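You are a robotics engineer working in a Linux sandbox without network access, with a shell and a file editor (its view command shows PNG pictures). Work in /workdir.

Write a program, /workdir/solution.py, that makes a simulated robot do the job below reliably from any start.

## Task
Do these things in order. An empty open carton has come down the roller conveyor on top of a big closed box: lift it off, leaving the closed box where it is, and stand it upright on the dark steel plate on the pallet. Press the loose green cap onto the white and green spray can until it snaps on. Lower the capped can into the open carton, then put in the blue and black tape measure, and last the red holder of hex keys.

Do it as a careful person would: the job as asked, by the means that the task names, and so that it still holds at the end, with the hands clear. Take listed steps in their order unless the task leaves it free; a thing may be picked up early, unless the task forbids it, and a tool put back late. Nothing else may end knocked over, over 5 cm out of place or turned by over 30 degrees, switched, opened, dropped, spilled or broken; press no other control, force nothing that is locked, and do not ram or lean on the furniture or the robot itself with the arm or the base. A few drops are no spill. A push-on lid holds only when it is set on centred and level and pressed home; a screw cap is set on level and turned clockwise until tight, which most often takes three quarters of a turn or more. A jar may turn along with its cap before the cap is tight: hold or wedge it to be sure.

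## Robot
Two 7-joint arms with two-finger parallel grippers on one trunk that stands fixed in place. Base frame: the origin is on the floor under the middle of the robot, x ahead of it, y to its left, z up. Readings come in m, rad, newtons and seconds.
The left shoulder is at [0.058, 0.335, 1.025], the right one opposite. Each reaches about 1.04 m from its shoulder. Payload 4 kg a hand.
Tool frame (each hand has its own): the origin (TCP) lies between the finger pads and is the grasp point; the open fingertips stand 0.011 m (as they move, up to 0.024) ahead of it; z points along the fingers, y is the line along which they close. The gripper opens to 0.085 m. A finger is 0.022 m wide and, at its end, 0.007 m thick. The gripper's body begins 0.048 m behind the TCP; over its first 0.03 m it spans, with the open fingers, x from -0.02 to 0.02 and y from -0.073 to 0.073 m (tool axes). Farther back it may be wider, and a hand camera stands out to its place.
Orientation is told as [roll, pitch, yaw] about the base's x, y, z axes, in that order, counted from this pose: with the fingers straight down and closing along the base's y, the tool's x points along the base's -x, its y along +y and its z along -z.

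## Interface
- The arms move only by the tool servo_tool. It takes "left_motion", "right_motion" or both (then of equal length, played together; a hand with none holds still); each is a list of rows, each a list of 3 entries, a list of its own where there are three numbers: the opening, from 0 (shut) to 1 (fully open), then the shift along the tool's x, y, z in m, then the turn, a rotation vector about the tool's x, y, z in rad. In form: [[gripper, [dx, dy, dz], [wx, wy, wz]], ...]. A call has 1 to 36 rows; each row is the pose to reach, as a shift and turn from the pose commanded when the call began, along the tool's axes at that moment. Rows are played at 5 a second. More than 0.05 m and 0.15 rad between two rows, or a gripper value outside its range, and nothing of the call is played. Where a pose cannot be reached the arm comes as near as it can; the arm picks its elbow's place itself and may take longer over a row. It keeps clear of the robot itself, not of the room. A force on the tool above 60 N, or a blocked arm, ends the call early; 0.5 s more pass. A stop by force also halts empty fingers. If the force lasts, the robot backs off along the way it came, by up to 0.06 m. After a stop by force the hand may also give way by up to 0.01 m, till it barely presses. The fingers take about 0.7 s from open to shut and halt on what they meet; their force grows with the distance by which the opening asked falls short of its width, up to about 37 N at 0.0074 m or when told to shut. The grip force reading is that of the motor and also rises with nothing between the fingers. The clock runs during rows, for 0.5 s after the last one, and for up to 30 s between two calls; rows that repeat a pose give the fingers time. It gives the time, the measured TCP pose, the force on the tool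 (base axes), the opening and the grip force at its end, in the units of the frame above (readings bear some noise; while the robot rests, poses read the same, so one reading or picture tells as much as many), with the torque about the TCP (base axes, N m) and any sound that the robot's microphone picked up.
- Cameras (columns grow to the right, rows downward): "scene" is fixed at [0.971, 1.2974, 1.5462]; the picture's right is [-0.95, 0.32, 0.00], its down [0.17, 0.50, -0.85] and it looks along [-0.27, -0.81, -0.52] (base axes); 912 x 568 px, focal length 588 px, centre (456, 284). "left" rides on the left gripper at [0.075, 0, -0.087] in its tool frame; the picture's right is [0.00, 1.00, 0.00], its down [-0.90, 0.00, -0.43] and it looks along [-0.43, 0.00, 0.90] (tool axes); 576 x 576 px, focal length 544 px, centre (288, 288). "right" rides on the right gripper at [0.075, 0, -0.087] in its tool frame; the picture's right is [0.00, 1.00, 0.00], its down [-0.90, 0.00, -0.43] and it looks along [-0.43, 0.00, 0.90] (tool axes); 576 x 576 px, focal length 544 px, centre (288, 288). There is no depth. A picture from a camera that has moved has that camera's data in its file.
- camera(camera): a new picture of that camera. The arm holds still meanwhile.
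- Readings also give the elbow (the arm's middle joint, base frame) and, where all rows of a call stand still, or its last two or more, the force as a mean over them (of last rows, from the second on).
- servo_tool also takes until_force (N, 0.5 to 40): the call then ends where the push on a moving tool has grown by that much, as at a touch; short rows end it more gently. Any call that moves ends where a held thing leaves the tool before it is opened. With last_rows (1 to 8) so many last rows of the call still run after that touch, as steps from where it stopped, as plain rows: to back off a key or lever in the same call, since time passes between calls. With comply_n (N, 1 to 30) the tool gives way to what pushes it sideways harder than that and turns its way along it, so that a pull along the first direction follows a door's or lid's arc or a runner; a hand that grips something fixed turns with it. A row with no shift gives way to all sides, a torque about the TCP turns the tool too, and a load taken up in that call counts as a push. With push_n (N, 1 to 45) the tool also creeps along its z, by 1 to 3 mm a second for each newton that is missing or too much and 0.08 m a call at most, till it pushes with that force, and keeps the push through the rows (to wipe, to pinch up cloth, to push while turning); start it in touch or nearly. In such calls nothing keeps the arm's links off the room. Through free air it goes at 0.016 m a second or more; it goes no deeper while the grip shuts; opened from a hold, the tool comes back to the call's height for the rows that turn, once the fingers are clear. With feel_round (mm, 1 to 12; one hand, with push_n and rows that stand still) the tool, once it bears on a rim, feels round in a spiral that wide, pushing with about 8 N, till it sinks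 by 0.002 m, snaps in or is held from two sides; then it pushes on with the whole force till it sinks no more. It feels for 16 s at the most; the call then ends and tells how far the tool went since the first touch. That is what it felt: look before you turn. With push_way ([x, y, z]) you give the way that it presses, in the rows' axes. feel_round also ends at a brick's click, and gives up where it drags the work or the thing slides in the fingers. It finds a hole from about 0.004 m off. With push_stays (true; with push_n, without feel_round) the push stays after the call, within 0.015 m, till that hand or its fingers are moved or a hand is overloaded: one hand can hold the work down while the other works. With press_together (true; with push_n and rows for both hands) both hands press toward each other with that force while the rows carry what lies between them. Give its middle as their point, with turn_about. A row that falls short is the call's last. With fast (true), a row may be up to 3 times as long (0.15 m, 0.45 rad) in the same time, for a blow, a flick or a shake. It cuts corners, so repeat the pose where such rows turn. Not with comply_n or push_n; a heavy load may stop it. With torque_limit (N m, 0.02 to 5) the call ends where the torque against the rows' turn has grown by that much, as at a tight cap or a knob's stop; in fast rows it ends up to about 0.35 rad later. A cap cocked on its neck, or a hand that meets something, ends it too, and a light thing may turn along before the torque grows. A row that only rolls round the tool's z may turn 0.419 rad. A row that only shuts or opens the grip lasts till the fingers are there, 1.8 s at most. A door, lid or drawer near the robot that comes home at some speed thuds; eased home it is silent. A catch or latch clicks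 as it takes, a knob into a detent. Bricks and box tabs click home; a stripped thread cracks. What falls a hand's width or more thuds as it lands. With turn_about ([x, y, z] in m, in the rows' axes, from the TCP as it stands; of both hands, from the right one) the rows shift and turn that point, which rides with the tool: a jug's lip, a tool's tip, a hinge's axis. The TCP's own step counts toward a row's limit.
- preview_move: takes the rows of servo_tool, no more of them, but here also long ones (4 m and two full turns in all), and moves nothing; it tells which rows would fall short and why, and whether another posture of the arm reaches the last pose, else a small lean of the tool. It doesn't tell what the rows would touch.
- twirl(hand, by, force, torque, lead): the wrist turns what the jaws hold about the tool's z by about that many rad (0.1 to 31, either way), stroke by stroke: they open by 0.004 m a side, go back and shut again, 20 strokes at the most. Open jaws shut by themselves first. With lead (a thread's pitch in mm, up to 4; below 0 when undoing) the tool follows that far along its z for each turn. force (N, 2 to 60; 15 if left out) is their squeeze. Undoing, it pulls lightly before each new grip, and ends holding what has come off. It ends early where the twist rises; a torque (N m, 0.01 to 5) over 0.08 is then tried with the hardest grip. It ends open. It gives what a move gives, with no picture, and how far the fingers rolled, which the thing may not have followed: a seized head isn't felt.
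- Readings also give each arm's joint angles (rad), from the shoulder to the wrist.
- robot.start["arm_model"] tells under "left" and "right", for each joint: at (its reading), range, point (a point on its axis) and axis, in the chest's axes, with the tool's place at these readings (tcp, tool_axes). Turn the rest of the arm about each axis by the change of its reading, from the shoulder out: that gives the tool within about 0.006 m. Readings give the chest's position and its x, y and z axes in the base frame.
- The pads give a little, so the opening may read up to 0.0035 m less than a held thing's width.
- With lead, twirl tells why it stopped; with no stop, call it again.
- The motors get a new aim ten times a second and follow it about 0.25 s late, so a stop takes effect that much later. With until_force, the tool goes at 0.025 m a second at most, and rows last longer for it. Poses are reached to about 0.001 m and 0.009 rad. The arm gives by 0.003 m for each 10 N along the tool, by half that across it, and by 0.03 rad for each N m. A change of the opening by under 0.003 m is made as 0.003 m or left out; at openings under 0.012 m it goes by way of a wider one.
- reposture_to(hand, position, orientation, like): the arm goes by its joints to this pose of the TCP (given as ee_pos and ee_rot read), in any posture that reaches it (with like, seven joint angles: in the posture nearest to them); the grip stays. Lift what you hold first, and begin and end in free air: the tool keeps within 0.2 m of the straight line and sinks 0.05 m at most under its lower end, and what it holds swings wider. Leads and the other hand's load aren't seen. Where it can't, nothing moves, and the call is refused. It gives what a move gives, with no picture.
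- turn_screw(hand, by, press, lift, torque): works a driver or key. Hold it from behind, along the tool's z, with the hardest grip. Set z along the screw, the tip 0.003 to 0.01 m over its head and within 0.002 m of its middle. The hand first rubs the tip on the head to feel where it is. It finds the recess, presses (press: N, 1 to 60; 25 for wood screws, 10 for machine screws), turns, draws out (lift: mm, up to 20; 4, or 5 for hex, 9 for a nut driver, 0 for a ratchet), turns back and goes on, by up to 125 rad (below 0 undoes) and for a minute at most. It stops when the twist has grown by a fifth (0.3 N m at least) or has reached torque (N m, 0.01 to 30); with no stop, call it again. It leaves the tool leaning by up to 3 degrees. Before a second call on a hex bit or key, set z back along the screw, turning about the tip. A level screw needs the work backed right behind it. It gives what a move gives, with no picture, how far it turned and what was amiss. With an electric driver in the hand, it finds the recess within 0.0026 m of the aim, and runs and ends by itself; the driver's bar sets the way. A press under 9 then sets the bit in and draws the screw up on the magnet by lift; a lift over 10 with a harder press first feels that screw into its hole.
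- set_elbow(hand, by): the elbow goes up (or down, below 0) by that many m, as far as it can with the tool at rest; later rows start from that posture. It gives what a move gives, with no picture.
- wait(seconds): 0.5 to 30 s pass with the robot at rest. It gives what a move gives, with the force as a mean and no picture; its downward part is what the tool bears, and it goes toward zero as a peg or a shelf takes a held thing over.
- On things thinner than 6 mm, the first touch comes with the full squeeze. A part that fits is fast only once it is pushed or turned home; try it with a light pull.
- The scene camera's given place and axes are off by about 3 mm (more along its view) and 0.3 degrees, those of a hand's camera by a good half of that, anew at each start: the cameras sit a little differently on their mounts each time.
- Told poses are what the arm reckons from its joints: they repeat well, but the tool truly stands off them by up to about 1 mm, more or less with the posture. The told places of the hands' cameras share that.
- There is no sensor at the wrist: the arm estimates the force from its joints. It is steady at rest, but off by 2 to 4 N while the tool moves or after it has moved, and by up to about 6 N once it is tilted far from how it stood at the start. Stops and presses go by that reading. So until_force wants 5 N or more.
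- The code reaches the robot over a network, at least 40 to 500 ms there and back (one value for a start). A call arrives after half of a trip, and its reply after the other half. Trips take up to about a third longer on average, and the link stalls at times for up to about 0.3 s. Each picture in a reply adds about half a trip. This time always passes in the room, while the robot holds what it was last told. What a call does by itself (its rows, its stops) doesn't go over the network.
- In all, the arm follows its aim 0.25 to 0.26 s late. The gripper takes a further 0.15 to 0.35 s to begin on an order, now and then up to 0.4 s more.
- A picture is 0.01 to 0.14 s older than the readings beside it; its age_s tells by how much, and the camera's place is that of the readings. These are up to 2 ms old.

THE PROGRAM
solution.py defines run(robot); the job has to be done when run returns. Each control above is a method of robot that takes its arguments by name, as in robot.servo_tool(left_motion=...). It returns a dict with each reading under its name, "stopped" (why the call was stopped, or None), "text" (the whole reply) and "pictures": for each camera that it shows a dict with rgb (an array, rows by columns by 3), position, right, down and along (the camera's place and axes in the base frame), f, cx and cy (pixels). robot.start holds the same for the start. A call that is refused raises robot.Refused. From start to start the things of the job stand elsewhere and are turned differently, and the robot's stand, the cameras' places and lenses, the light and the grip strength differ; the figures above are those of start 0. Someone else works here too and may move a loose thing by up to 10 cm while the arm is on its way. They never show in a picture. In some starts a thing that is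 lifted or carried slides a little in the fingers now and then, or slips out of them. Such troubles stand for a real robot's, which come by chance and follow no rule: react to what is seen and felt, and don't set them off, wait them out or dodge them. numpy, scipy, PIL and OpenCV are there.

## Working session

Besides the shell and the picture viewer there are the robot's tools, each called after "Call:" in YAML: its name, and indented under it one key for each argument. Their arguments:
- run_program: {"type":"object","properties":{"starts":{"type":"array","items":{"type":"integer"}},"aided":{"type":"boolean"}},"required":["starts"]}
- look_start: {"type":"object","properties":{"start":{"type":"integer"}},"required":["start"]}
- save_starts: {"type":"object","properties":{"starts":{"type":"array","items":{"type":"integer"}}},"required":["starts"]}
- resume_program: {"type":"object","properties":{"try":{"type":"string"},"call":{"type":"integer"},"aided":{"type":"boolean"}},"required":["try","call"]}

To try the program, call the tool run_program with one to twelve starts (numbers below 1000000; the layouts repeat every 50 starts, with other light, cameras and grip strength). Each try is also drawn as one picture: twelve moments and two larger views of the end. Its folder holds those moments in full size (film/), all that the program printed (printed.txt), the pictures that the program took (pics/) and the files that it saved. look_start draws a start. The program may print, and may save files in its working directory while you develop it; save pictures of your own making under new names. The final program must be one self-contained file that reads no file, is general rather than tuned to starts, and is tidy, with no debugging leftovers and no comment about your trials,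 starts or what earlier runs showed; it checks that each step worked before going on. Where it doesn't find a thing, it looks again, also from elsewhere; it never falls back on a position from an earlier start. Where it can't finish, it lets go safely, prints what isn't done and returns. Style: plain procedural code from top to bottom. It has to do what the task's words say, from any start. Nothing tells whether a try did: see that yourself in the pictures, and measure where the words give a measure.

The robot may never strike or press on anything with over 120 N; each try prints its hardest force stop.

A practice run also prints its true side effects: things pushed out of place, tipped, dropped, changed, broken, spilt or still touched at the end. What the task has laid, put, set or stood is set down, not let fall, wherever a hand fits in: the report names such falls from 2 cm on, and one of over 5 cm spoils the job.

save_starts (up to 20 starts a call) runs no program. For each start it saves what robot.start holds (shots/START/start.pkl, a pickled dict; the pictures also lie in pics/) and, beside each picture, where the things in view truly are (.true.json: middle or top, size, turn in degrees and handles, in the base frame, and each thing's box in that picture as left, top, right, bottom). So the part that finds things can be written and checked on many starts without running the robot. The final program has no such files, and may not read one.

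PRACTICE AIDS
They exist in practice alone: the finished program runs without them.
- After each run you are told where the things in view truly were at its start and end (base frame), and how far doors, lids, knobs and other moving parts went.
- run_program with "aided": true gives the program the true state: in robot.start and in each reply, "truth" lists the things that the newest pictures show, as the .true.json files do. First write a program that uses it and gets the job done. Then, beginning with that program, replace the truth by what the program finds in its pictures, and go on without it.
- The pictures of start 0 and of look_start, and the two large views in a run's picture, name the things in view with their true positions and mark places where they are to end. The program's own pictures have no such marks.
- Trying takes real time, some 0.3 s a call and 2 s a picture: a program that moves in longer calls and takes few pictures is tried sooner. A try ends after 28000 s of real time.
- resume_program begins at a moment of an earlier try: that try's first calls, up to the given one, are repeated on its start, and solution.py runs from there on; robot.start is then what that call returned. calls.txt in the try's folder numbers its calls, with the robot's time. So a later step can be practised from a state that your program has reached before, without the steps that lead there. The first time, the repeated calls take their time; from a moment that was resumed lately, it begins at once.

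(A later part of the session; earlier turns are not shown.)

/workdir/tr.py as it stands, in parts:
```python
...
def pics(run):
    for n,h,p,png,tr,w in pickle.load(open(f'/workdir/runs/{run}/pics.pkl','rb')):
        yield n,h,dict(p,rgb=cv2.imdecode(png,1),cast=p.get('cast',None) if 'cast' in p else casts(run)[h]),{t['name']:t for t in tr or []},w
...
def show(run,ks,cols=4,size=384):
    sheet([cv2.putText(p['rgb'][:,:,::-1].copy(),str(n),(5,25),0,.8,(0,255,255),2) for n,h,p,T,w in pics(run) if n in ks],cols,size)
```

```bash
cd /workdir && cat src/c_plan.py src/z_dev.py
```

```text
# ---------------------------------------------------------------- planning

def hand_balls(opening):
    """Balls (x, y, z, radius) in the tool frame that cover the fingers, the gripper, its camera and the wrist."""
    half = opening / 2
    fingers = [[x, side * y, z, radius] for side in (1, -1) for x, y, z, radius in (
        (0.005, half + 0.004, 0.012, 0.007), (-0.005, half + 0.004, 0.012, 0.007), (0, half + 0.006, -0.008, 0.012),
        (0, half + 0.014, -0.032, 0.016), (0, 0.04 + 0.3 * half, -0.067, 0.021))]
    body = [[0, 0, -0.07, 0.028], [0.078, 0, -0.098, 0.033]] + [[0, 0, z, 0.048] for z in (-0.12, -0.17, -0.22, -0.28)]
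    return np.array(fingers + body)


def clearance(centres, radii, ignore):
    """Least gap between each set of balls and the known things, other than those to be ignored."""
    least = np.full(len(centres), 0.2)
    for name, pose in things.items():
        if name not in ignore:
            length, width, height = SIZES[name]
            corner = width / 2 if length == width else 0.0
            local = (centres - pose[:3]) @ yawed(pose[3])
            beyond = abs(local[..., :2]) - [length / 2 - corner, width / 2 - corner]
            gap = np.linalg.norm(np.maximum(beyond, 0), axis=-1) + np.minimum(beyond.max(-1), 0) - corner
            if name == "carton":
                gap = np.maximum(-gap - 0.006, gap - 0.024)
            least = np.minimum(least, (np.hypot(np.maximum(gap, 0), np.maximum(local[..., 2] - height, 0)) - radii).min(1))
    return least


def hold_height(name, tilt):
    """Height of the grasp point over the thing's foot."""
    length, width, height = SIZES[name]
    if name.startswith(("lying", "upturned", "fallen", "righted")):
        return max(height / 2, 0.024)
    return max(height - 0.02 + (0.016 * tilt if length == width else 0), 0.029)


def approach_opening(name):
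    return min(SIZES[name][1] + 0.034, FULL_OPENING)


def free_height(name):
    """Tool height at which the hand, with that thing in it or with none, passes over everything on the plate."""
    return state["plate"] + CARTON[2] + 0.035 + (hold_height(name, 0) if name else 0.035)


def way_in(name, poses, tilt, loaded):
    """The tool's axes and its points at a thing's poses, just before them and up in free air."""
    axes = tool_axes(poses[..., 3], tilt)
    goal = poses[..., :3] + hold_height(name, tilt) * UP
    top = free_height(name if loaded else None)
    if loaded:
        ready = goal + np.where(in_carton(poses), top - goal[..., 2], 0.045)[..., None] * UP
    else:
        ready = goal - 0.075 * axes[..., 2]
    above = within_reach("right", ready + np.maximum(top - ready[..., 2:], 0) * UP, axes)
    return axes, goal, ready, above


def bulk(name, axes, tilt, loaded):
    """Offsets from the TCP and radii of balls that cover the hand at each of the axes, and the foot of its load."""
    length, width, _ = SIZES[name]
    balls = hand_balls(width + 0.014 if loaded else approach_opening(name))
    offsets, radii = balls[:, :3] @ axes.transpose(0, 2, 1), balls[:, 3]
    if not loaded:
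        return offsets, radii
    along = np.linspace(-1, 1, 5)[:, None] * max(length / 2 - 0.3 * width, 0) * (length != width)
    load = along * np.cross(UP, axes[:, :, 1])[:, None] + (width / 2 - hold_height(name, tilt)) * UP
    return np.concatenate([offsets, load], 1), np.append(radii, [width / 2] * 5)


def merit(name, poses, tilt, loaded, ignore=()):
    """How safely the right hand gets to a thing at each pose, with or without that thing: 1 at best, below 0 not at all."""
    axes, goal, ready, above = way_in(name, poses, tilt, loaded)
    offsets, radii = bulk(name, axes, tilt, loaded)
    path = [start + share * (end - start) for start, end in ((goal, ready), (ready, above)) for share in (0, 0.33, 0.67)]
    gap = np.min([clearance(point[:, None] + offsets, radii, (name, *ignore)) for point in path], 0)
    comfort = np.min([ease("right", goal, axes), ease("right", ready, axes) + 0.2, ease("right", above, axes) + 0.6], 0)
    return np.minimum(comfort, (gap - state["least gap"]) / 0.013) - 0.03 * abs(wrap(poses[:, 3] - bearing("right", goal)))


def ways_to_hold(name, skew=0.0):
    """Offsets from a thing's pose to where the jaws may take it: square to its sides, or skewed and toward its near end."""
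    length, width, _ = SIZES[name]
    if abs(length - width) < 0.01:
        return np.outer(np.arange(0, 2 * np.pi, np.pi / 12 if length == width else np.pi / 2), [0, 0, 0, 1])
    turn = skew if width < FULL_OPENING / 2 else skew / 6
    shift = np.sin(skew) * max(length - width, 0) / 2 * flat(things[name][3])
    return np.array([[*-shift, turn], [*-shift, -turn], [*shift, np.pi + turn], [*shift, np.pi - turn]])


def in_carton(poses):
    if "carton" not in things:
        return np.zeros(poses.shape[:-1], bool)
    local = (poses[..., :3] - things["carton"][:3]) @ yawed(things["carton"][3])
    return (abs(local[..., :2]) < np.array(CARTON[:2]) / 2).all(-1)


def carton_places(name):
    """Poses on the carton's floor, and a liking for those that leave the most room for what is still to come."""
    carton = things["carton"]
    along, across, turn = np.mgrid[-0.105:0.106:0.0075, -0.0675:0.068:0.0075, 0:2 * np.pi:np.pi / 4].reshape(3, -1)
    points = carton[:3] + np.stack([along, across, 0 * along + 0.006], -1) @ yawed(carton[3]).T
    poses = np.column_stack([points, carton[3] + turn])
    packed = [pose for other, pose in things.items() if other not in (name, "carton") and in_carton(pose)]
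    if len(packed) == 0:
        return poses, 30 * (abs(along) + abs(across) - (SIZES[name][0] - SIZES[name][1]) * abs(np.cos(turn)))
    if len(packed) == 1:
        merits = merit("key holder", poses, 0.0, True, [name])
        offsets = poses[merits > merits.max() - 0.5, :3] - points[:, None]
        lengthwise = np.clip(np.sum(offsets * flat(poses[:, 3:]), -1, keepdims=True), -0.02, 0.02)
        return poses, 70 * np.minimum(np.linalg.norm(offsets - lengthwise * flat(poses[:, 3:]), axis=-1).max(1), 0.09)
    return poses, 0 * along


def best_place(name, places, tilt, ignore=()):
    """The best of the places for a thing held at that tilt, and its merit."""
    poses, liking = places
    merits = merit(name, poses, tilt, True, ignore)
    for blocked in state["blocked"]:
        merits *= np.clip(apart(poses, blocked) / 0.08, 0.1, 1)
    best = np.argmax(np.where(merits >= merits.max() - 0.45 * abs(merits.max()), merits + liking, -np.inf))
    return poses[best], merits[best]


def best_hold(name, places, tilts, skews=(0,), ignore=()):
    """The hold and tool tilt that suit both the thing and a place for it, and the lesser of the two merits."""
    options = [(-1, None, 0, -1)]
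    for tilt in np.radians(tilts):
        for skew in np.radians(skews):
            holds = ways_to_hold(name, skew)
            merits = np.minimum(merit(name, things[name] + holds, tilt, False), merit(name, things[name] + holds, tilt, True) + 0.3)
            if merits.max() > 0:
                worth = min(merits.max(), best_place(name, places, tilt, ignore)[1])
                options.append((worth * (1 - 0.7 * tilt) * (1 - skew), holds[merits.argmax()], tilt, worth))
    return max(options, key=lambda option: option[0])[1:]


def cap_seats():
    return things["can"] + [0, 0, CAP_SEAT, 0] + ways_to_hold("can"), 0.0


def near_places(name, widest_turn=0.6):
    """Poses on bare steel within easy reach, and a liking for those close to where the thing is."""
    degrees, radius, turn = np.mgrid[-80:45:3.0, 0.5:0.71:0.025, -widest_turn:widest_turn:5j].reshape(3, -1)
    poses = np.column_stack([around("right", degrees, radius, state["plate"]), np.radians(degrees) + turn])
    usable = (steel_margin(poses[:, :3]) > 0.05) & ~in_carton(poses) & (clearance(poses[:, None, :3], 0.08, [name]) > 0)
    return poses[usable], (-2 * apart(poses, things[name]) - 4 * abs(radius - 0.6) - 0.3 * abs(turn))[usable]


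def steel_margin(points):
    """How far each point lies inside the bare part of the plate."""
    centre, margins = state["steel"]
    cells = np.clip(np.round((points - centre)[..., :2] / MAP_CELL).astype(int) + MAP_HALF, 0, 2 * MAP_HALF - 1)
    return margins[cells[..., 1], cells[..., 0]]


def wall_hold(hand, carton, tilt):
    """Tool pose astride the middle of a wall: the short one behind the carton's yaw, or the long one to its right."""
    heading, reach_in = (carton[..., 3] - np.pi / 2, CARTON[0] / 2) if hand == "left" else (carton[..., 3], CARTON[1] / 2)
    depth = min(0.024, 0.048 * np.cos(tilt) - 0.02 * np.sin(tilt) - 0.01)
    return carton[..., :3] + (reach_in + 0.004) * flat(heading - np.pi / 2) + (CARTON[2] - depth) * UP, tool_axes(heading, tilt)


def carton_stand():
    """A pose for the carton on bare steel, clear of the other things and within easy reach."""
    degrees, radius, heading = np.mgrid[-85:40:2.0, 0.44:0.8:0.02, -np.pi:np.pi:np.pi / 18].reshape(3, -1)
    middles = around("right", degrees, radius, state["plate"])
    roomy = steel_margin(middles) > CARTON[1] / 2 + 0.02
    middles, radius, heading = middles[roomy], radius[roomy], heading[roomy]
    if len(middles) == 0:
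        raise Mishap("There is no free place for the carton on the plate.")
    edge = np.array([[x, y, 0] for x in np.linspace(-1, 1, 7) for y in np.linspace(-1, 1, 5)]) * (np.array(CARTON) / 2 + 0.022)
    footprint = middles[:, None] + edge @ yawed(heading).transpose(0, 2, 1)
    poses = np.column_stack([middles, heading])
    point, axes = wall_hold("right", poses, RIGHT_WALL_TILT)
    margins = [ease("right", point, axes), ease("right", point + 0.2 * UP, axes) + 0.3,
               (steel_margin(footprint).min(1) - 0.025) / 0.03, (clearance(footprint, 0.0, ["carton"]) - 0.035) / 0.055]
    worth = np.minimum(np.min(margins, 0), 1)
    best = np.argmax(worth - 4 * abs(radius - 0.54) * (worth > 0))
    if worth[best] <= 0:
        raise Mishap("There is no free place for the carton on the plate.")
    return poses[best]


# ---- development logging
import pickle as _pk, traceback as _tb
_NM={'cap':'lid','lying cap':'lid','upturned cap':'lid','can':'chain lube can','capped can':'chain lube can','tape':'tape measure','key holder':'hex key set','lying can':'chain lube can','fallen can':'chain lube can','lying tape':'tape measure','carton':'open cardboard box'}
_T={}; _PICS=[]
def _log(*a):
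    open('log.txt','a').write('%6.1f '%state['reading'].get('time',0)+' '.join(str(np.round(x,3)) if isinstance(x,(np.ndarray,float,np.floating)) else str(x) for x in a)+'\n')
def _err(name,pose):
    t=_T.get(_NM[name])
    if pose is None or t is None: return ''
    z=t['foot_top_z'][0]; return 'err %s yaw %.0f tilt %s'%(np.round((pose[:3]-[*t['centre'][:2],z])*1000,1),np.degrees(wrap(2*(pose[3]-np.radians(t['yaw']))))/2*(SIZES[name][0]!=SIZES[name][1]),t.get('tilt'))
class _Robot:
    def __init__(s,r): s.r=r; s.start=r.start; s.Refused=r.Refused; s.n=0
    def __getattr__(s,k):
        def f(**kw):
            try: r=getattr(s.r,k)(**kw)
            except s.r.Refused as e: _log('REFUSED',k,e); raise
            s.n+=1
            if k=='camera':
                _T.clear(); _T.update({t['name']:t for t in r.get('truth',[])}); p=r['pictures'][kw['camera']]
                _PICS.append((s.n,kw['camera'],dict({a:b for a,b in p.items() if a!='rgb'},cast=state['cast'][kw['camera']]),cv2.imencode('.png',p['rgb'])[1],r.get('truth'),state['reading'][kw['camera']+'_grip_width']))
                _log('#%d'%s.n,'PIC',kw['camera'])
            else:
                h=kw.get('hand') or ('left' if 'left_motion' in kw else 'right'); state['reading']=r
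                _log('#%d'%s.n,k[:5],h[0],len(kw.get(h+'_motion',[])),np.array(r[h+'_ee_pos']),'w%.4f/%.0f'%(r[h+'_grip_width'],r[h+'_finger_force']),'F',np.round(r[h+'_contact_force']),'q',np.round(r[h+'_joint angles'],1),r.get('heard') or '',r['stopped'] or '')
            return r
        return f
_detect,_polish,_refit,_run,_best_hold,_best_place,_attempt=detect,polish,refit,run,best_hold,best_place,attempt
def detect(view,name,heights,allowed):
    pose,fit=_detect(view,name,heights,allowed)
    if pose is not None: _log('   detect',name,'%.2f'%fit,pose,_err(name,pose))
    return pose,fit
def polish(*a,**k):
    r=_polish(*a,**k); state['_last']=(r[0][r[1].argmax()],r[1].max()); return r
def refit(views,name,*a,**k):
    r=_refit(views,name,*a,**k); pose,fit=state['_last']; _log('   refit',name,'%.2f'%fit,pose,_err(name,pose)); return r
def best_hold(name,*a,**k):
    r=_best_hold(name,*a,**k); _log('   hold',name,r[0],'tilt %.0f worth %.2f'%(np.degrees(r[1]),r[2])); return r
def attempt(step,*a):
    _log('STEP',step.__name__,*a); return _attempt(step,*a)
_sph=set_plate_height
def set_plate_height(h): _log('   plate err %.1f'%((h-.728)*1000)); _sph(h)
def _init(s,m): Exception.__init__(s,m); _log('MISHAP',m)
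Mishap.__init__=_init
def run(robot):
    try: _run(_Robot(robot))
    except Exception: print(_tb.format_exc()[-600:]); _log(_tb.format_exc())
    _pk.dump(_PICS,open('pics.pkl','wb'))
```

```bash
cd /workdir && cat src/d_job.py
```

```text
# ---------------------------------------------------------------- keeping track of things

def look(hand):
    picture = state["robot"].camera(camera=hand)["pictures"][hand]
    return study(picture, state["cast"][hand], fingers_from=4 * state["reading"][hand + "_grip_width"] - 0.03)


def look_over(hand, target, distance):
    """Looks down at the target from that distance, past anything that the hand holds."""
    if not held[hand]:
        swing(hand, overlook(hand, target, distance))
        return look(hand)
    swing(hand, overlook(hand, target - 0.2 * distance * flat(bearing(hand, target)), distance))
    return beyond_load(look(hand))


def in_range(points):
    return apart(points, np.zeros(2)) < 1.4


def on_plate(points):
    """Which points lie on the seen part of the plate or close to it."""
    centre, margins = state["steel"]
    cells = np.argwhere(margins > 0)[:, ::-1] - MAP_HALF
    corners = cv2.convexHull(np.vstack([cells, [0, 0]]).astype(np.int32))[:, 0] * MAP_CELL + centre[:2]
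    ways = flat(np.linspace(0, 2 * np.pi, 36))[:, :2].T
    return (points[:, :2] @ ways < (corners @ ways).max(0) + 0.1).all(1)


def notice(views, *names):
    """Looks in the views for a thing on the plate, in any of the named states; stores and gives the one that fits."""
    sightings = [(name, view, *detect(view, name, [state["plate"]], on_plate)) for name in names for view in views]
    name, view, pose, fit = max(sightings, key=lambda sighting: sighting[3] / GOOD_FIT[sighting[0]])
    if fit < GOOD_FIT[name] or name == "fallen can" and not has_green_foot(view, pose):
        return None
    if name in ("cap", "upturned cap"):
        name = "upturned cap" if is_hollow(view, pose) else "cap"
    forget(*names)
    things[name] = pose
    return name


def forget(*names):
    for name in names:
        things.pop(name, None)


def refit(views, name, pose, least, rise=0.0, sweep=0.0):
    """The thing's pose, refined near the given one even where much of it is out of sight; None if it isn't there.

    rise is the doubt about its height, and sweep how far it is also sought along its length.
    """
    length, width, _ = SIZES[name]
    spread = np.array([0.004, 0.004, rise, 0.03 * (length != width)])
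    seeds = pose + np.outer(np.linspace(-sweep, sweep, 9 if sweep else 3), [*flat(pose[3]), 0])
    poses, fits = polish(views, name, seeds, spread, 0.002, least, 6)
    poses, fits = polish(views, name, poses[np.argsort(-fits)[:3]], spread / 3, 0.001, least)
    return poses[fits.argmax()] if fits.max() >= 0.75 * GOOD_FIT[name] else None


def find(*names):
    """Looks for a thing where it last was and then all over the plate, checks from close by, and gives its state."""
    targets = [things[name][:3] for name in names if name in things]
    targets += [around("right", degrees, radius, state["plate"]) for degrees, radius in NEAR_LOOKS + SURVEY_LOOKS + FAR_LOOKS]
    for target in targets:
        name = notice([look_over("right", target + 0.05 * UP, 0.5)], *names)
        if name and notice([look_over("right", things[name][:3] + SIZES[name][2] * UP, 0.35)], *names):
            return next(name for name in names if name in things)
    raise Mishap(f"The {names[0]} is nowhere to be seen.")


def survey():
    """Finds the plate's height, its bare part, the things on it and a place for the carton."""
    views, pose, fit = [], None, 0.0
    for degrees, radius in SURVEY_LOOKS + NEAR_LOOKS + FAR_LOOKS:
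        views.append(look_over("right", around("right", degrees, radius, PLATE_HEIGHTS.mean()), 0.63))
        pose, fit = max((pose, fit), detect(views[-1], "cap", PLATE_HEIGHTS, in_range), key=lambda sighting: sighting[1])
        if fit >= GOOD_FIT["cap"] and len(views) >= len(SURVEY_LOOKS):
            break
    else:
        raise Mishap("The cap is nowhere to be seen.")
    things["cap"], state["plate"] = pose, pose[2]
    state["steel"] = pose[:3].copy(), bare_steel(views, pose[:3])
    for name in ("key holder", "tape", "can"):
        if not notice(views, name):
            find(name)
    state["stand"] = carton_stand()


def set_plate_height(height):
    state["plate"] = height
    for pose in things.values():
        pose[2] = height


# ---------------------------------------------------------------- the carton

def drawn_back(hand, pose, distance):
    point, axes = pose
    return within_reach(hand, point - distance * axes[:, 2], axes), axes


def rest_pose(hand, degrees):
    return around(hand, degrees, 0.46, 1.2), tool_axes(np.radians(degrees), 0.1)


def park(hand):
    """Opens the hand, draws it off a carton wall that it may be on and takes it to its own side."""
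    rest = rest_pose(hand, 45 if hand == "left" else -45)
    grip(hand, 0.06)
    if tool_pose(hand)[0][2] < 1.15:
        move(hand, drawn_back(hand, tool_pose(hand), 0.1), speed=0.6)
    if not is_at(hand, rest):
        swing(hand, rest)


def find_carton():
    """Finds the carton in two views from different places."""
    top = CARTON_HEIGHTS.mean() + CARTON[2]
    looks = [(hand, around(hand, degrees, radius, top)) for hand, spots in (("left", CARTON_LOOKS), ("right", SURVEY_LOOKS))
             for degrees, radius in spots]
    if "carton" in things:
        looks.insert(0, ("left" if things["carton"][1] > 0.1 else "right", things["carton"][:3] * LEVEL + top * UP))
    for hand, target in looks:
        views, poses = [], []
        for distance in (0.58, 0.48, 0.55):
            views.append(look_over(hand, target, distance))
            pose, fit = detect(views[-1], "carton", CARTON_HEIGHTS, in_range)
            if fit < GOOD_FIT["carton"]:
                break
            poses.append(pose)
            target = pose[:3] + CARTON[2] * UP
            if len(views) > 1:
                trials, _ = polish(views[-2:], "carton", np.repeat(poses, 6, 0), [0.006, 0.006, 0.025, 0.03], 0.003, rounds=8)
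                trials, fits = polish(views[-2:], "carton", trials, [0.002, 0.002, 0.005, 0.01], 0.001)
                fits *= trials[:, 2] > CARTON_HEIGHTS[0] - 0.015
                if fits.max() >= GOOD_FIT["carton"]:
                    things["carton"] = trials[fits.argmax()]
                    return
    raise Mishap("The carton is not to be seen standing upright.")


def close_on_wall(hand, carton, tilt, rise):
    """Looks at the wall from close by, slides the open fingers down over it and shuts them."""
    move(hand, drawn_back(hand, wall_hold(hand, carton, tilt), 0.13))
    carton = refit([look(hand)], "carton", carton, 0.12, rise)
    if carton is None:
        raise Mishap("The carton is no longer where it was.")
    point, axes = wall_hold(hand, carton, tilt)
    move(hand, drawn_back(hand, (point, axes), 0.065), speed=0.6)
    stopped = slide(hand, point - tool_pose(hand)[0], until_force=8)
    if (stopped and np.linalg.norm(point - tool_pose(hand)[0]) > 0.012) or not 0.004 < grip(hand, 0) < 0.03:
        park(hand)
        raise Mishap(f"The {hand} hand missed the carton's wall.")
    held[hand] = "carton"
    state["wall tilt"] = tilt


def lift_carton():
    """Lifts the carton: off the closed box with the left hand, or with the right hand where it has come down on the plate."""
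    find_carton()
    hand, tilts = ("left", np.radians([30, 34, 38, 42])) if things["carton"][2] > state["plate"] + 0.04 else ("right", [RIGHT_WALL_TILT])
    park("left" if hand == "right" else "right")
    options = []
    for carton in (things["carton"], things["carton"] + [0, 0, 0, np.pi]):
        for tilt in tilts:
            point, axes = wall_hold(hand, carton, tilt)
            options.append((min(ease(hand, point, axes), 0.4) - 0.1 * tilt - 3 * apart(point, SHOULDER[hand]), carton, tilt))
    _, carton, tilt = max(options, key=lambda option: option[0])
    swing(hand, drawn_back(hand, wall_hold(hand, carton, tilt), 0.2))
    close_on_wall(hand, carton, tilt, 0.0)
    point, axes = tool_pose(hand)
    clear = point + 0.03 * UP + 0.01 * flat(carton[3] - np.pi / 2)
    raised = clear + 0.18 * UP + 0.02 * flat(carton[3] - np.pi / 2) - np.outer(np.arange(0, 0.3, 0.02), flat(bearing(hand, point)))
    raised = raised[np.argmax(np.minimum(ease(hand, raised, np.tile(axes, (len(raised), 1, 1))), 0.2))]
    state["way back"][hand] = [(raised, axes), (clear, axes)]
    move(hand, (clear, axes), speed=0.3)
    move(hand, (raised, axes), speed=0.6)


def hand_over():
    """The left hand brings the carton before the chest, where the right hand takes it by a long wall."""
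    tilt = state["wall tilt"]
    carton = np.append(HANDOVER + (state["plate"] + CARRY_HEIGHT) * UP, 0.0)
    meeting = wall_hold("left", carton, tilt)
    if not is_at("left", meeting):
        way = (around("left", -10, 0.4, tool_pose("left")[0][2]), tool_axes(np.radians(-70), tilt))
        state["way back"]["left"].insert(0, way)
        move("left", way, meeting, speed=0.7)
    grip("right", 0.07)
    close_on_wall("right", carton, RIGHT_WALL_TILT, 0.003)


def move_carton():
    """Takes the carton off the closed box and stands it on the plate."""
    if not any(held.values()):
        park("left")
        park("right")
        lift_carton()
    if not held["right"]:
        hand_over()
    point, axes = wall_hold("right", state["stand"], RIGHT_WALL_TILT)
    state["way back"]["right"] = [(point + CARRY_HEIGHT * UP, axes), (point + 0.05 * UP, axes)]
    park("left")
    move("right", *state["way back"]["right"], speed=0.7)
    if not lower("right", point[2]):
        move("right", state["way back"]["right"][0], speed=0.6)
        raise Mishap("The carton did not come to rest on the plate.")
    things["carton"] = state["stand"].copy()
    grip("right", 0.06)
    move("right", drawn_back("right", tool_pose("right"), 0.1), speed=0.6)
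    check_carton()


def check_carton():
    """Makes sure that the carton stands upright on the plate, and gives the view of it."""
    rise()
    for distance in (0.45, 0.55):
        view = look_over("right", things["carton"][:3] + CARTON[2] * UP, distance)
        if notice([view], "carton"):
            return view
    raise Mishap("The carton does not stand upright on the plate.")


# ---------------------------------------------------------------- the things on the plate

def rise():
    """Takes the right hand straight up until it and its load are over everything on the plate; an empty hand opens."""
    point, axes = tool_pose("right")
    height = free_height(held["right"])
    if point[2] < height - 0.006:
        move("right", (within_reach("right", point * LEVEL + height * UP, axes), axes), speed=0.7)
    if not held["right"]:
        grip("right", FULL_OPENING)


def carry(end):
    """Takes the right hand's load to a tool pose, no higher over the plate than the things along the way ask."""
    name, start = held["right"], tool_pose("right")
    points, axes = map(np.array, zip(start, *leg("right", start, (end[0] * LEVEL + start[0][2] * UP, end[1]), 0.8)))
    offsets, radii = bulk(name, axes, state["tilt"], True)
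    berth = np.minimum(0.025 + 0.3 * apart(points, start[0]), 0.06)
    heights = np.linspace(start[0][2], max(start[0][2], free_height(name)), 18)
    in_the_way = [clearance(points[:, None] * LEVEL + (height + berth - 0.025)[:, None, None] * UP + offsets, radii, [name]) < berth
                  for height in heights[:-1]]
    needed = np.maximum.accumulate(heights[np.sum(in_the_way, 0)])
    points[:, 2] = np.append(needed[1:], needed[-1])
    move("right", *zip(points, axes), end, speed=0.85)


def come_close(name, hold, tilt):
    """Brings the open hand before a thing, making sure from high up and from close by that it is still there."""
    planned = things[name].copy()
    for close in (False, True):
        axes, _, ready, above = way_in(name, things[name] + hold, tilt, False)
        move("right", (ready if close else above, axes))
        pose = refit([look("right")], name, things[name], 0.6, rise=0.002 * (close and name == "cap"), sweep=0.06)
        if pose is None or apart(pose, planned) > 0.02:
            raise Mishap(f"The {name} is no longer where it was.")
        things[name] = pose


def take(name, hold, tilt):
    """Grips a thing and lifts it off what it rests on."""
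    length, width, _ = SIZES[name]
    skew = abs(np.sin(hold[3])) * (length != width)
    grip("right", FULL_OPENING if skew > 0.1 else approach_opening(name))
    come_close(name, hold, tilt)
    if name == "cap":
        set_plate_height(things[name][2])
    axes, goal, ready, _ = way_in(name, things[name] + hold, tilt, False)
    move("right", (ready, axes))
    stopped = slide("right", goal - tool_pose("right")[0], until_force=8)
    if stopped and np.linalg.norm(goal - tool_pose("right")[0]) > 0.008:
        raise Mishap(f"The fingers met something on their way to the {name}.")
    excess = grip("right", width - (CAP_SQUEEZE if name.endswith("cap") else SQUEEZE)) - width
    if is_empty("right") or excess > 0.012 + 0.03 * skew or name == "capped can" and not state["cap on"]:
        grip("right", approach_opening(name))
        raise Mishap(f"The fingers did not close well on the {name}.")
    held["right"], state["tilt"] = name, tilt
    axes, goal, _, above = way_in(name, things[name] + hold, tilt, True)
    state["way back"]["right"] = [(above, axes), (goal + 0.045 * UP, axes)]
    move("right", (goal + 0.045 * UP, axes), speed=0.4)


def set_down(name, places):
    """Lowers the held thing onto the best of the places until it rests there, and lets go."""
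    pose, worth = best_place(name, places, state["tilt"])
    if worth <= 0:
        raise NoRoom(f"There is no room for the {name}.")
    axes, goal, ready, above = way_in(name, pose, state["tilt"], True)
    carry((ready, axes))
    if not lower("right", goal[2]):
        state["blocked"].append(pose)
        raise Mishap(f"The {name} did not come to rest where it should.")
    grip("right", state["reading"]["right_grip_width"] + 0.014)
    forget(name)
    things[name.replace("righted ", "")] = pose
    move("right", (ready, axes), (above, axes), speed=0.6)
    grip("right", FULL_OPENING)


def tumble(name):
    """Gives a fallen cap or can a quarter turn by changing the hand's tilt, or first lays it where that can be done."""
    turned, *tilts = TUMBLES[name]
    first_tilt, last_tilt = np.radians(tilts)
    one_way = name == "fallen can"
    holds = ways_to_hold(name)[:1 if one_way else None]
    merits = merit(name, things[name] + holds, first_tilt, False)
    if merits.max() > 0.1:
        hold = holds[merits.argmax()]
        take(name, hold, first_tilt)
        things[turned] = things.pop(name)
        name = held["right"] = turned
        state["tilt"] = last_tilt
    else:
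        hold, tilt = nearer_hold(name)
        take(name, hold, tilt)
    poses, liking = near_places(name, 1.6 if name == "fallen can" else 0.6)
    if name in TUMBLES:
        liking += 10 * np.minimum(merit(name, poses - one_way * hold * [0, 0, 0, 1], first_tilt, False), 0.5)
    set_down(name, (poses, liking))


def stand_up(*names):
    """Finds the cap or the can in any of its states and turns it until it stands upright."""
    for _ in range(6):
        name = find(*names)
        if name not in TUMBLES:
            return
        tumble(name)
    raise Mishap(f"The {names[0]} does not stand upright.")


def seat_cap():
    """Sets the cap on the can, aiming by a view that shows them both."""
    if not held["right"]:
        hold, tilt, worth = best_hold("cap", cap_seats(), TILTS, ignore=["can"])
        if worth <= 0:
            raise NoRoom("There is no way to bring the cap to the can.")
        take("cap", hold, tilt)
    tilt = state["tilt"]
    axes = tool_axes(best_place("cap", cap_seats(), tilt, ["can"])[0][3], tilt)
    lookout = things["can"][:3] + SIZES["can"][2] * UP - axes @ [0.042 - 0.01 * tilt, 0, 0.11 + 0.06 * tilt]
    carry((within_reach("right", lookout, axes), axes))
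    view = look("right")
    cap = refit([view], "cap", np.append(tool_pose("right")[0] - hold_height("cap", tilt) * UP, 0), 0.25, rise=0.002)
    if cap is None:
        set_down("cap", near_places("cap"))
        raise Mishap("The cap does not sit right in the fingers.")
    can = refit([beyond_load(view)], "can", things["can"], 0.6)
    if can is None:
        raise Mishap("The can is no longer where it was.")
    home = tool_pose("right")[0] + can[:3] + CAP_SEAT * UP - cap[:3]
    move("right", (home + 0.05 * UP, axes), speed=0.6)
    if slide("right", home + 0.018 * UP - tool_pose("right")[0], until_force=7):
        raise Mishap("The cap met the can too early.")
    slide("right", home - 0.003 * UP - tool_pose("right")[0], step=0.002, until_force=6)
    grip("right", FULL_OPENING)
    forget("cap", "can")
    things["capped can"] = can
    rise()


def press_cap():
    """Presses on the middle of the seated cap with the fingertips until it snaps."""
    hold, tilt, worth = best_hold("capped can", (things["capped can"] + ways_to_hold("capped can"), 0.0), TILTS)
    if worth <= 0:
        raise NoRoom("The cap on the can is out of reach.")
    come_close("capped can", hold, tilt)
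    grip("right", 0.03)
    axes = tool_pose("right")[1]
    fingertip = axes @ [-0.011 * (tilt > 0), 0, 0.024]
    top = things["capped can"][:3] + SIZES["capped can"][2] * UP
    move("right", (top - fingertip + 0.018 * UP, axes), speed=0.5)
    for force in (16, 24, 34):
        touched = slide("right", -0.054 * UP, step=0.0015, until_force=force)
        if not touched or state["cap on"]:
            break
    top_height = (tool_pose("right")[0] + fingertip)[2]
    if not touched or not state["cap on"] or abs(top_height - top[2]) > 0.012:
        raise Mishap("The cap did not snap on.")
    set_plate_height(top_height - SIZES["capped can"][2])


def restore_can_and_cap():
    """After a mishap, finds the can and its cap anew and stands up whichever has fallen."""
    forget("lying can")
    if held["right"] and (held["right"] != "cap" or state["tilt"] < 0):
        set_down(held["right"], near_places(held["right"]))
    can = find(*CAN_STATES)
    if can == "fallen can" and held["right"]:
        set_down("cap", near_places("cap"))
    if can == "capped can":
        forget(*CAP_STATES)
    elif not held["right"]:
        stand_up(*CAP_STATES)
    if can == "fallen can":
        stand_up(*CAN_STATES)


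def cap_can():
    """Sets the cap on the can and presses it home, unless it is on already."""
    if state["cap on"]:
        return
    rise()
    if state["retries"]:
        restore_can_and_cap()
    if "can" in things:
        seat_cap()
    press_cap()


def nearer_hold(name):
    """The hold and tool tilt for bringing a thing to a free place within easy reach."""
    hold, tilt, worth = best_hold(name, near_places(name), TILTS[:2] + FAR_TILTS, SKEWS)
    if worth <= 0:
        raise NoRoom(f"The {name} is out of reach.")
    return hold, tilt


def pack(*names):
    """Puts a thing, in whichever of the named states it is, into the carton; a far one is first brought nearer."""
    cap_can()
    rise()
    if state["retries"] and not held["right"]:
        check_carton()
    name = held["right"] or (find(*names) if state["retries"] else names[0])
    for _ in range(3):
        if not held["right"]:
            fell, inside = state.pop("fell", False), in_carton(things[name])
            if inside and not fell:
                return
            hold, tilt, worth = best_hold(name, carton_places(name), TILTS)
            if inside and worth < 0.2:
                return
            state["fetching"] = worth <= 0 or worth < 0.25 and apart(things[name], SHOULDER["right"]) > 0.68 and not inside
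            take(name, *(nearer_hold(name) if state["fetching"] else (hold, tilt)))
        if state["fetching"]:
            set_down(name, near_places(name))
            name = find(*names)
        else:
            set_down(name, carton_places(name))
            name = notice([check_carton()], *names) or find(*names)
    if not in_carton(things[name]):
        raise Mishap(f"The {name} is not in the carton.")


# ---------------------------------------------------------------- the job

def put_back(hand):
    """Sets what the hand holds down where it came from, or else on what lies under it."""
    try:
        move(hand, *state["way back"][hand], speed=0.6)
    except Mishap as mishap:
        print(mishap)
    if held[hand] and slide(hand, -0.3 * UP, step=0.003, until_force=6):
        grip(hand, min(state["reading"][hand + "_grip_width"] + 0.04, FULL_OPENING))


def clear_hands():
    """Lets go of everything safely and takes both hands out of the way."""
    for hand in SHOULDER:
        if held[hand]:
            if hand == "right":
                rise()
            put_back(hand)
        if not held[hand]:
            if hand == "right" and "plate" in state:
                rise()
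            park(hand)


def free_arms():
    """Turns both wrists away from their stops, with the left hand out of the right one's way."""
    move("left", rest_pose("left", 25))
    move("right", rest_pose("right", 10))


def attempt(step, *arguments):
    """Does a step, taking it up again after each mishap; tells whether it was done."""
    state["least gap"] = 0.002
    for state["retries"] in range(ATTEMPTS):
        try:
            step(*arguments)
            return True
        except (Mishap, state["robot"].Refused) as mishap:
            print(mishap)
            if isinstance(mishap, NoRoom):
                state["least gap"] = max(state["least gap"] - 0.002, -0.006)
    return False


def run(robot):
    state.clear()
    things.clear()
    held.update(left=None, right=None)
    state.update({"robot": robot, "reading": robot.start, "cap on": False, "way back": {}, "blocked": [],
                  "opening": {hand: FULL_OPENING for hand in SHOULDER},
                  "cast": {hand: colour_cast(robot.start["pictures"][hand]) for hand in SHOULDER}})
    steps = [("freeing the arms", free_arms), ("looking over the plate", survey), ("moving the carton", move_carton),
             ("capping the can", cap_can), ("packing the can", pack, "capped can", "lying can"),
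             ("packing the tape measure", pack, "tape", "lying tape"), ("packing the hex keys", pack, "key holder")]
    for number, (_, step, *arguments) in enumerate(steps):
        if not attempt(step, *arguments):
            attempt(clear_hands)
            print("Not done:", ", ".join(entry[0] for entry in steps[number:]))
            return
    print("All done.")
```

```bash
cd /workdir && cat ed.py tr.py sl.sh ml.sh ev.sh; ls runs | tail -15; ls runs/034_start18; ./ev.sh 034_start18 | tail -50
```

```text
A,B,C,D,Z=['/workdir/src/'+x+'.py' for x in('a_base','b_see','c_plan','d_job','z_dev')]
def sub(f,a,b,n=1):
    s=open(f).read(); assert s.count(a)>=1,(f,a)
    if n: assert s.count(a)==n,(f,a,s.count(a))
    open(f,'w').write(s.replace(a,b))
def func(f,name,new):
    import re
    s=open(f).read(); a=s.index('\ndef %s('%name)+1; m=re.search(r'\n\n\n(?=\S)',s[a:]); b=a+m.start()+1 if m else len(s)
    open(f,'w').write(s[:a]+new.lstrip('\n')+s[b:] if new else s[:a]+s[b+2:])
import sys,time,glob,pickle
from lib import *
from mon import mon
exec(''.join(open('/workdir/src/'+f).read() for f in('a_base.py','b_see.py','c_plan.py','d_job.py')))
NM={'cap':'lid','lying cap':'lid','upturned cap':'lid','can':'chain lube can','capped can':'chain lube can','tape':'tape measure','key holder':'hex key set','lying can':'chain lube can','fallen can':'chain lube can','lying tape':'tape measure','carton':'open cardboard box'}
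import functools
@functools.lru_cache(None)
def casts(run):
    S=pickle.load(open('/workdir/shots/%d/start.pkl'%int(run.split('start')[1]),'rb')); return {h:colour_cast(S['pictures'][h]) for h in SHOULDER}
def pics(run):
    for n,h,p,png,tr,w in pickle.load(open(f'/workdir/runs/{run}/pics.pkl','rb')):
        yield n,h,dict(p,rgb=cv2.imdecode(png,1),cast=p.get('cast',None) if 'cast' in p else casts(run)[h]),{t['name']:t for t in tr or []},w
def pic(run,k): return next(x for x in pics(run) if x[0]==k)
def view(p,w): return study(p,p['cast'],4*w-.03)
def tp(T,n): t=T[NM[n]]; return np.array([*t['centre'][:2],t['foot_top_z'][0],np.radians(t['yaw'])])
def draw(v,n,pose,im=None,col=(0,255,255)):
    im=v['rgb'][:,:,::-1].copy() if im is None else im
    for o in LOOKS[n][0]:
        for p in silhouette(v,o,pose[None])[0][0]:
            if abs(p)<3000: cv2.circle(im,(int(p.real),int(p.imag)),2,col,-1)
    return im
def runs(pat): return [f.split('/')[-2] for f in sorted(glob.glob(f'/workdir/runs/{pat}/pics.pkl'))]
def sheet(ims,cols=4,size=384,out='/workdir/v/m.png'):
    ims=[cv2.resize(i,(size,size),interpolation=cv2.INTER_AREA) for i in ims]
    while len(ims)%cols: ims.append(ims[0]*0)
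    cv2.imwrite(out,np.vstack([np.hstack(ims[i:i+cols]) for i in range(0,len(ims),cols)]))
def show(run,ks,cols=4,size=384):
    sheet([cv2.putText(p['rgb'][:,:,::-1].copy(),str(n),(5,25),0,.8,(0,255,255),2) for n,h,p,T,w in pics(run) if n in ks],cols,size)
#!/bin/sh
# short log: sl.sh run from to
sed -e 's/  */ /g' -e 's/\[ /[/g' -e 's/ \]/]/g' -e 's/ q \[[^]]*\]//' -e 's/(the readings.*//' -e 's/; the commanded.*//' -e 's/stopped in row/row/' runs/$1/log.txt | grep -v PIC | awk -v a=${2:-0} -v b=${3:-9999} '$1>=a && $1<=b' | cut -c1-${4:-125}
#!/bin/sh
# lines before the first N mishaps
echo "== $1"; sed -e 's/  */ /g' -e 's/\[ /[/g' -e 's/ \]/]/g' -e 's/(the readings.*//' -e 's/; the commanded.*//' -e 's/stopped in row/row/' runs/$1/log.txt | grep -v PIC | grep -m ${3:-1} -B ${2:-4} MISHAP | cut -c1-150
#!/bin/sh
# events: ev.sh run [from]
echo "== $1"; sed -e 's/  */ /g' -e 's/\[ /[/g' -e 's/ \]/]/g' runs/$1/log.txt | awk -v a=${2:-100} -v b=${3:-9999} '$1>=a && $1<=b' | grep -E "MISHAP|detect|hold |REFUSED|pop" | grep -v "detect carton" | sed -e 's/detect //' -e 's/ \[[^]]*\] err/ err/' -e 's/MISHAP/!!/' | uniq -f1 | cut -c1-110
031_start39
032_start32
033_start32
034_start11
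034_start18
034_start19
034_start20
034_start23
034_start32
034_start33
034_start36
034_start37
034_start39
034_start43
034_start44
calls.txt
film
film.png
log.txt
pics
pics.pkl
printed.txt
solution.py
 293.2 !! The tape is nowhere to be seen.
 299.5 tape 0.19 err [17.1 -14. -0.6] yaw 72 tilt 32
 299.5 lying tape 0.26 err [4.6 2.9 -0.6] yaw 83 tilt 32
 302.7 tape 0.19 err [-0.2 0.3 -0.6] yaw -22 tilt 32
 302.7 lying tape 0.26 err [8.2 1.5 -0.6] yaw 77 tilt 32
 322.1 tape 0.21 err [-3.9 -1.2 -0.6] yaw -12 tilt 32
 322.1 lying tape 0.31 err [0.5 4. -0.6] yaw -22 tilt 32
 336.5 !! The tape is nowhere to be seen.
 342.8 tape 0.18 err [-0.6 0.3 -0.6] yaw -19 tilt 32
 342.8 lying tape 0.25 err [6.8 -5.1 -0.6] yaw 27 tilt 32
 345.6 tape 0.21 err [-0.3 0.6 -0.6] yaw -21 tilt 32
 345.6 lying tape 0.25 err [8.1 1.2 -0.6] yaw 88 tilt 32
 365.0 tape 0.20 err [-4.1 -1.2 -0.6] yaw -12 tilt 32
 365.0 lying tape 0.31 err [0.7 3.4 -0.6] yaw -22 tilt 32
 378.9 !! The tape is nowhere to be seen.
 385.3 tape 0.20 err [-1. -0.2 -0.6] yaw -21 tilt 32
 385.3 lying tape 0.25 err [4.3 1.3 -0.6] yaw 70 tilt 32
 387.8 tape 0.20 err [-0.2 0.8 -0.6] yaw -22 tilt 32
 387.8 lying tape 0.26 err [7.8 0.6 -0.6] yaw 84 tilt 32
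 408.1 tape 0.20 err [-3.7 -0.9 -0.6] yaw -14 tilt 32
 408.1 lying tape 0.32 err [0.3 3.1 -0.6] yaw -22 tilt 32
 421.6 !! The tape is nowhere to be seen.
 427.8 tape 0.22 err [-1.2 0.1 -0.6] yaw -21 tilt 32
 427.8 lying tape 0.24 err [5.4 6.2 -0.6] yaw 81 tilt 32
 430.3 tape 0.19 err [0.1 0.1 -0.6] yaw -22 tilt 32
 430.3 lying tape 0.26 err [8.3 1.6 -0.6] yaw 76 tilt 32
 450.4 tape 0.21 err [-4.4 -1. -0.6] yaw -12 tilt 32
 450.4 lying tape 0.31 err [0.2 3.4 -0.6] yaw -22 tilt 32
 464.1 !! The tape is nowhere to be seen.
 470.4 tape 0.20 err [-0.4 -0.3 -0.6] yaw -21 tilt 32
 470.4 lying tape 0.25 err [7. -4.9 -0.6] yaw 30 tilt 32
 473.0 tape 0.20 err [-0.2 0.2 -0.6] yaw -21 tilt 32
 473.0 lying tape 0.27 err [5.6 0. -0.6] yaw 87 tilt 32
 492.3 tape 0.19 err [9.1 -18.5 -0.6] yaw 73 tilt 32
 492.3 lying tape 0.32 err [0.5 3. -0.6] yaw -22 tilt 32
 506.2 !! The tape is nowhere to be seen.
 512.4 tape 0.20 err [-0.7 0. -0.6] yaw -21 tilt 32
 512.4 lying tape 0.24 err [4.9 3. -0.6] yaw 84 tilt 32
 514.9 tape 0.18 err [0.1 -0.6 -0.6] yaw -22 tilt 32
 514.9 lying tape 0.26 err [8.2 1.9 -0.6] yaw 76 tilt 32
 533.5 tape 0.21 err [-3.9 -1.2 -0.6] yaw -12 tilt 32
 533.5 lying tape 0.32 err [0.4 3. -0.6] yaw -22 tilt 32
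 547.9 !! The tape is nowhere to be seen.
 554.3 tape 0.19 err [-1. 0.5 -0.6] yaw -21 tilt 32
 554.3 lying tape 0.25 err [5. 2.1 -0.6] yaw 82 tilt 32
 556.7 tape 0.20 err [0.1 0. -0.6] yaw -22 tilt 32
 556.7 lying tape 0.27 err [8.4 1.3 -0.6] yaw 88 tilt 32
 576.5 tape 0.21 err [-4.2 -1.5 -0.6] yaw -12 tilt 32
 576.5 lying tape 0.31 err [0.5 2.9 -0.6] yaw -22 tilt 32
 588.9 !! The tape is nowhere to be seen.
```

```bash
cd /workdir && ./sl.sh 034_start18 170 232 | tail -50; python3 - <<'E'
from tr import *
P=list(pics('034_start18'))
print([(n) for n,h,p,T,w in P][:50])
for n,h,p,T,w in P[28:40]:
    print(n,T.get('tape measure'))
E
```

```text
 170.3 #79 servo r 36 [0.315 -0.737 0.921] w0.0648/30 F [-1. -0. -2.] 
 171.7 #80 servo r 4 [0.315 -0.737 0.903] w0.0648/30 F [-0. 0. -2.] 
 174.2 #81 servo r 18 [0.315 -0.736 0.889] w0.0648/30 F [-0. 0. -2.] row 10 (right hand): the force on the tool changed by as
 175.6 #82 servo r 1 [0.315 -0.736 0.889] w0.0788/0 F [-0. 0. 1.] 
 178.1 #83 servo r 9 [0.315 -0.736 1.098] w0.0788/0 F [-1. -2. 1.] 
 179.1 #84 servo r 1 [0.315 -0.736 1.098] w0.0848/0 F [-1. -2. 1.] 
 180.9 #85 repos r 0 [0.284 -0.825 1.248] w0.0848/0 F [-0. 0. -0.] 
 180.9 detect carton 0.49 [0.287 -0.827 0.727 1.733] err [-2.1 -2.3 -0.6] yaw 0 tilt 0
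 180.9 detect capped can 0.53 [0.317 -0.733 0.727 0.] err [1.5 3. -6.6] yaw -0 tilt 0
 180.9 detect lying can 0.08 [0.314 -0.751 0.727 1.656] err [-0.7 -14.8 -6.6] yaw 77 tilt 0
 180.9 STEP pack tape lying tape
 180.9 hold tape [-0. -0. -0. 0.] tilt 0 worth 0.97
 185.4 #87 servo r 1 [0.284 -0.825 1.248] w0.0660/0 F [2. 0. -1.] 
 188.6 #88 servo r 13 [0.541 -0.45 0.976] w0.0660/0 F [-0. -1. 1.] 
 188.6 refit tape 0.50 [0.543 -0.452 0.727 0.521] err [1.6 1.4 -0.6] yaw -0 tilt 1
 190.2 #90 servo r 3 [0.543 -0.451 0.85] w0.0660/0 F [-1. 1. 1.] 
 190.2 refit tape 0.46 [0.542 -0.452 0.727 0.523] err [0.8 1.2 -0.6] yaw -0 tilt 1
 191.5 #92 servo r 1 [0.542 -0.452 0.85] w0.0660/0 F [-1. 1. -0.] 
 195.3 #93 servo r 16 [0.542 -0.452 0.774] w0.0660/0 F [-1. -0. 2.] 
 196.9 #94 servo r 1 [0.542 -0.452 0.774] w0.0320/30 F [-0. -1. 2.] 
 198.1 #95 servo r 3 [0.541 -0.451 0.819] w0.0320/29 F [-0. -0. -3.] 
 203.0 #96 servo r 30 [0.462 -0.709 0.979] w0.0192/0 F [0. -0. -0.] thud row 19 (right hand): the held thing left the tool
 204.6 #97 wait r 0 [0.462 -0.709 0.979] w0.0192/0 F [0. -1. -1.] 
 204.6 MISHAP The tape slipped out of the right hand.
 206.2 #98 servo r 1 [0.462 -0.709 0.979] w0.0853/0 F [0. -0. -1.] 
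 208.8 #99 repos r 0 [0.287 -0.827 1.247] w0.0853/0 F [1. 1. 0.] 
 208.8 detect carton 0.49 [0.286 -0.827 0.727 1.733] err [-2.7 -1.3 -0.6] yaw 0 tilt 0
 212.1 #101 repos r 0 [0.464 -0.712 1.168] w0.0853/0 F [1. 2. -0.] 
 212.1 detect tape 0.19 [0.412 -0.685 0.727 1.751] err [-0.8 -0.1 -0.6] yaw -21 tilt 32
 212.1 detect lying tape 0.25 [0.42 -0.69 0.727 2.614] err [6.6 -4.9 -0.6] yaw 29 tilt 32
 215.0 #103 repos r 0 [0.406 -0.628 1.154] w0.0853/0 F [1. 0. -0.] 
 215.0 detect tape 0.19 [0.412 -0.685 0.727 1.738] err [-0.6 0.3 -0.6] yaw -21 tilt 32
 215.0 detect lying tape 0.25 [0.415 -0.685 0.727 5.335] err [1.6 0.2 -0.6] yaw 5 tilt 32
 219.0 #105 repos r 0 [0.542 -0.335 1.158] w0.0853/0 F [1. -0. 0.] 
 224.3 #107 repos r 0 [0.142 -0.812 1.158] w0.0853/0 F [-1. -0. 0.] 
 229.9 #109 repos r 0 [0.595 -0.084 1.164] w0.0853/0 F [0. 0. -0.] 
[4, 6, 8, 10, 16, 18, 21, 30, 45, 47, 49, 55, 62, 64, 71, 73, 86, 89, 91, 100, 102, 104, 106, 108, 110, 112, 114, 116, 118, 120, 122, 124, 126, 128, 130, 132, 134, 136, 138, 140, 142, 144, 146, 148, 150, 152, 154, 156, 158, 160]
118 {'name': 'tape measure', 'centre': [0.413, -0.685, 0.765], 'size': [0.072, 0.032, 0.067], 'yaw': -59.0, 'tilt': 32, 'foot_top_z': [0.728, 0.802]}
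120 {'name': 'tape measure', 'centre': [0.413, -0.685, 0.765], 'size': [0.072, 0.032, 0.067], 'yaw': -59.0, 'tilt': 32, 'foot_top_z': [0.728, 0.802]}
122 {'name': 'tape measure', 'centre': [0.413, -0.685, 0.765], 'size': [0.072, 0.032, 0.067], 'yaw': -59.0, 'tilt': 32, 'foot_top_z': [0.728, 0.802]}
124 {'name': 'tape measure', 'centre': [0.413, -0.685, 0.765], 'size': [0.072, 0.032, 0.067], 'yaw': -59.0, 'tilt': 32, 'foot_top_z': [0.728, 0.802]}
126 {'name': 'tape measure', 'centre': [0.413, -0.685, 0.765], 'size': [0.072, 0.032, 0.067], 'yaw': -59.0, 'tilt': 32, 'foot_top_z': [0.728, 0.802]}
128 {'name': 'tape measure', 'centre': [0.413, -0.685, 0.765], 'size': [0.072, 0.032, 0.067], 'yaw': -59.0, 'tilt': 32, 'foot_top_z': [0.728, 0.802]}
130 {'name': 'tape measure', 'centre': [0.413, -0.685, 0.765], 'size': [0.072, 0.032, 0.067], 'yaw': -59.0, 'tilt': 32, 'foot_top_z': [0.728, 0.802]}
132 {'name': 'tape measure', 'centre': [0.413, -0.685, 0.765], 'size': [0.072, 0.032, 0.067], 'yaw': -59.0, 'tilt': 32, 'foot_top_z': [0.728, 0.802]}
134 {'name': 'tape measure', 'centre': [0.413, -0.685, 0.765], 'size': [0.072, 0.032, 0.067], 'yaw': -59.0, 'tilt': 32, 'foot_top_z': [0.728, 0.802]}
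136 {'name': 'tape measure', 'centre': [0.413, -0.685, 0.765], 'size': [0.072, 0.032, 0.067], 'yaw': -59.0, 'tilt': 32, 'foot_top_z': [0.728, 0.802]}
138 {'name': 'tape measure', 'centre': [0.413, -0.685, 0.765], 'size': [0.072, 0.032, 0.067], 'yaw': -59.0, 'tilt': 32, 'foot_top_z': [0.728, 0.802]}
140 {'name': 'tape measure', 'centre': [0.413, -0.685, 0.765], 'size': [0.072, 0.032, 0.067], 'yaw': -59.0, 'tilt': 32, 'foot_top_z': [0.728, 0.802]}
```

```bash
cd /workdir && python3 - <<'E'
from tr import *
show('034_start18',[100,102,116,118,120,114],cols=3,size=480)
E
```

```text
(no output)
```

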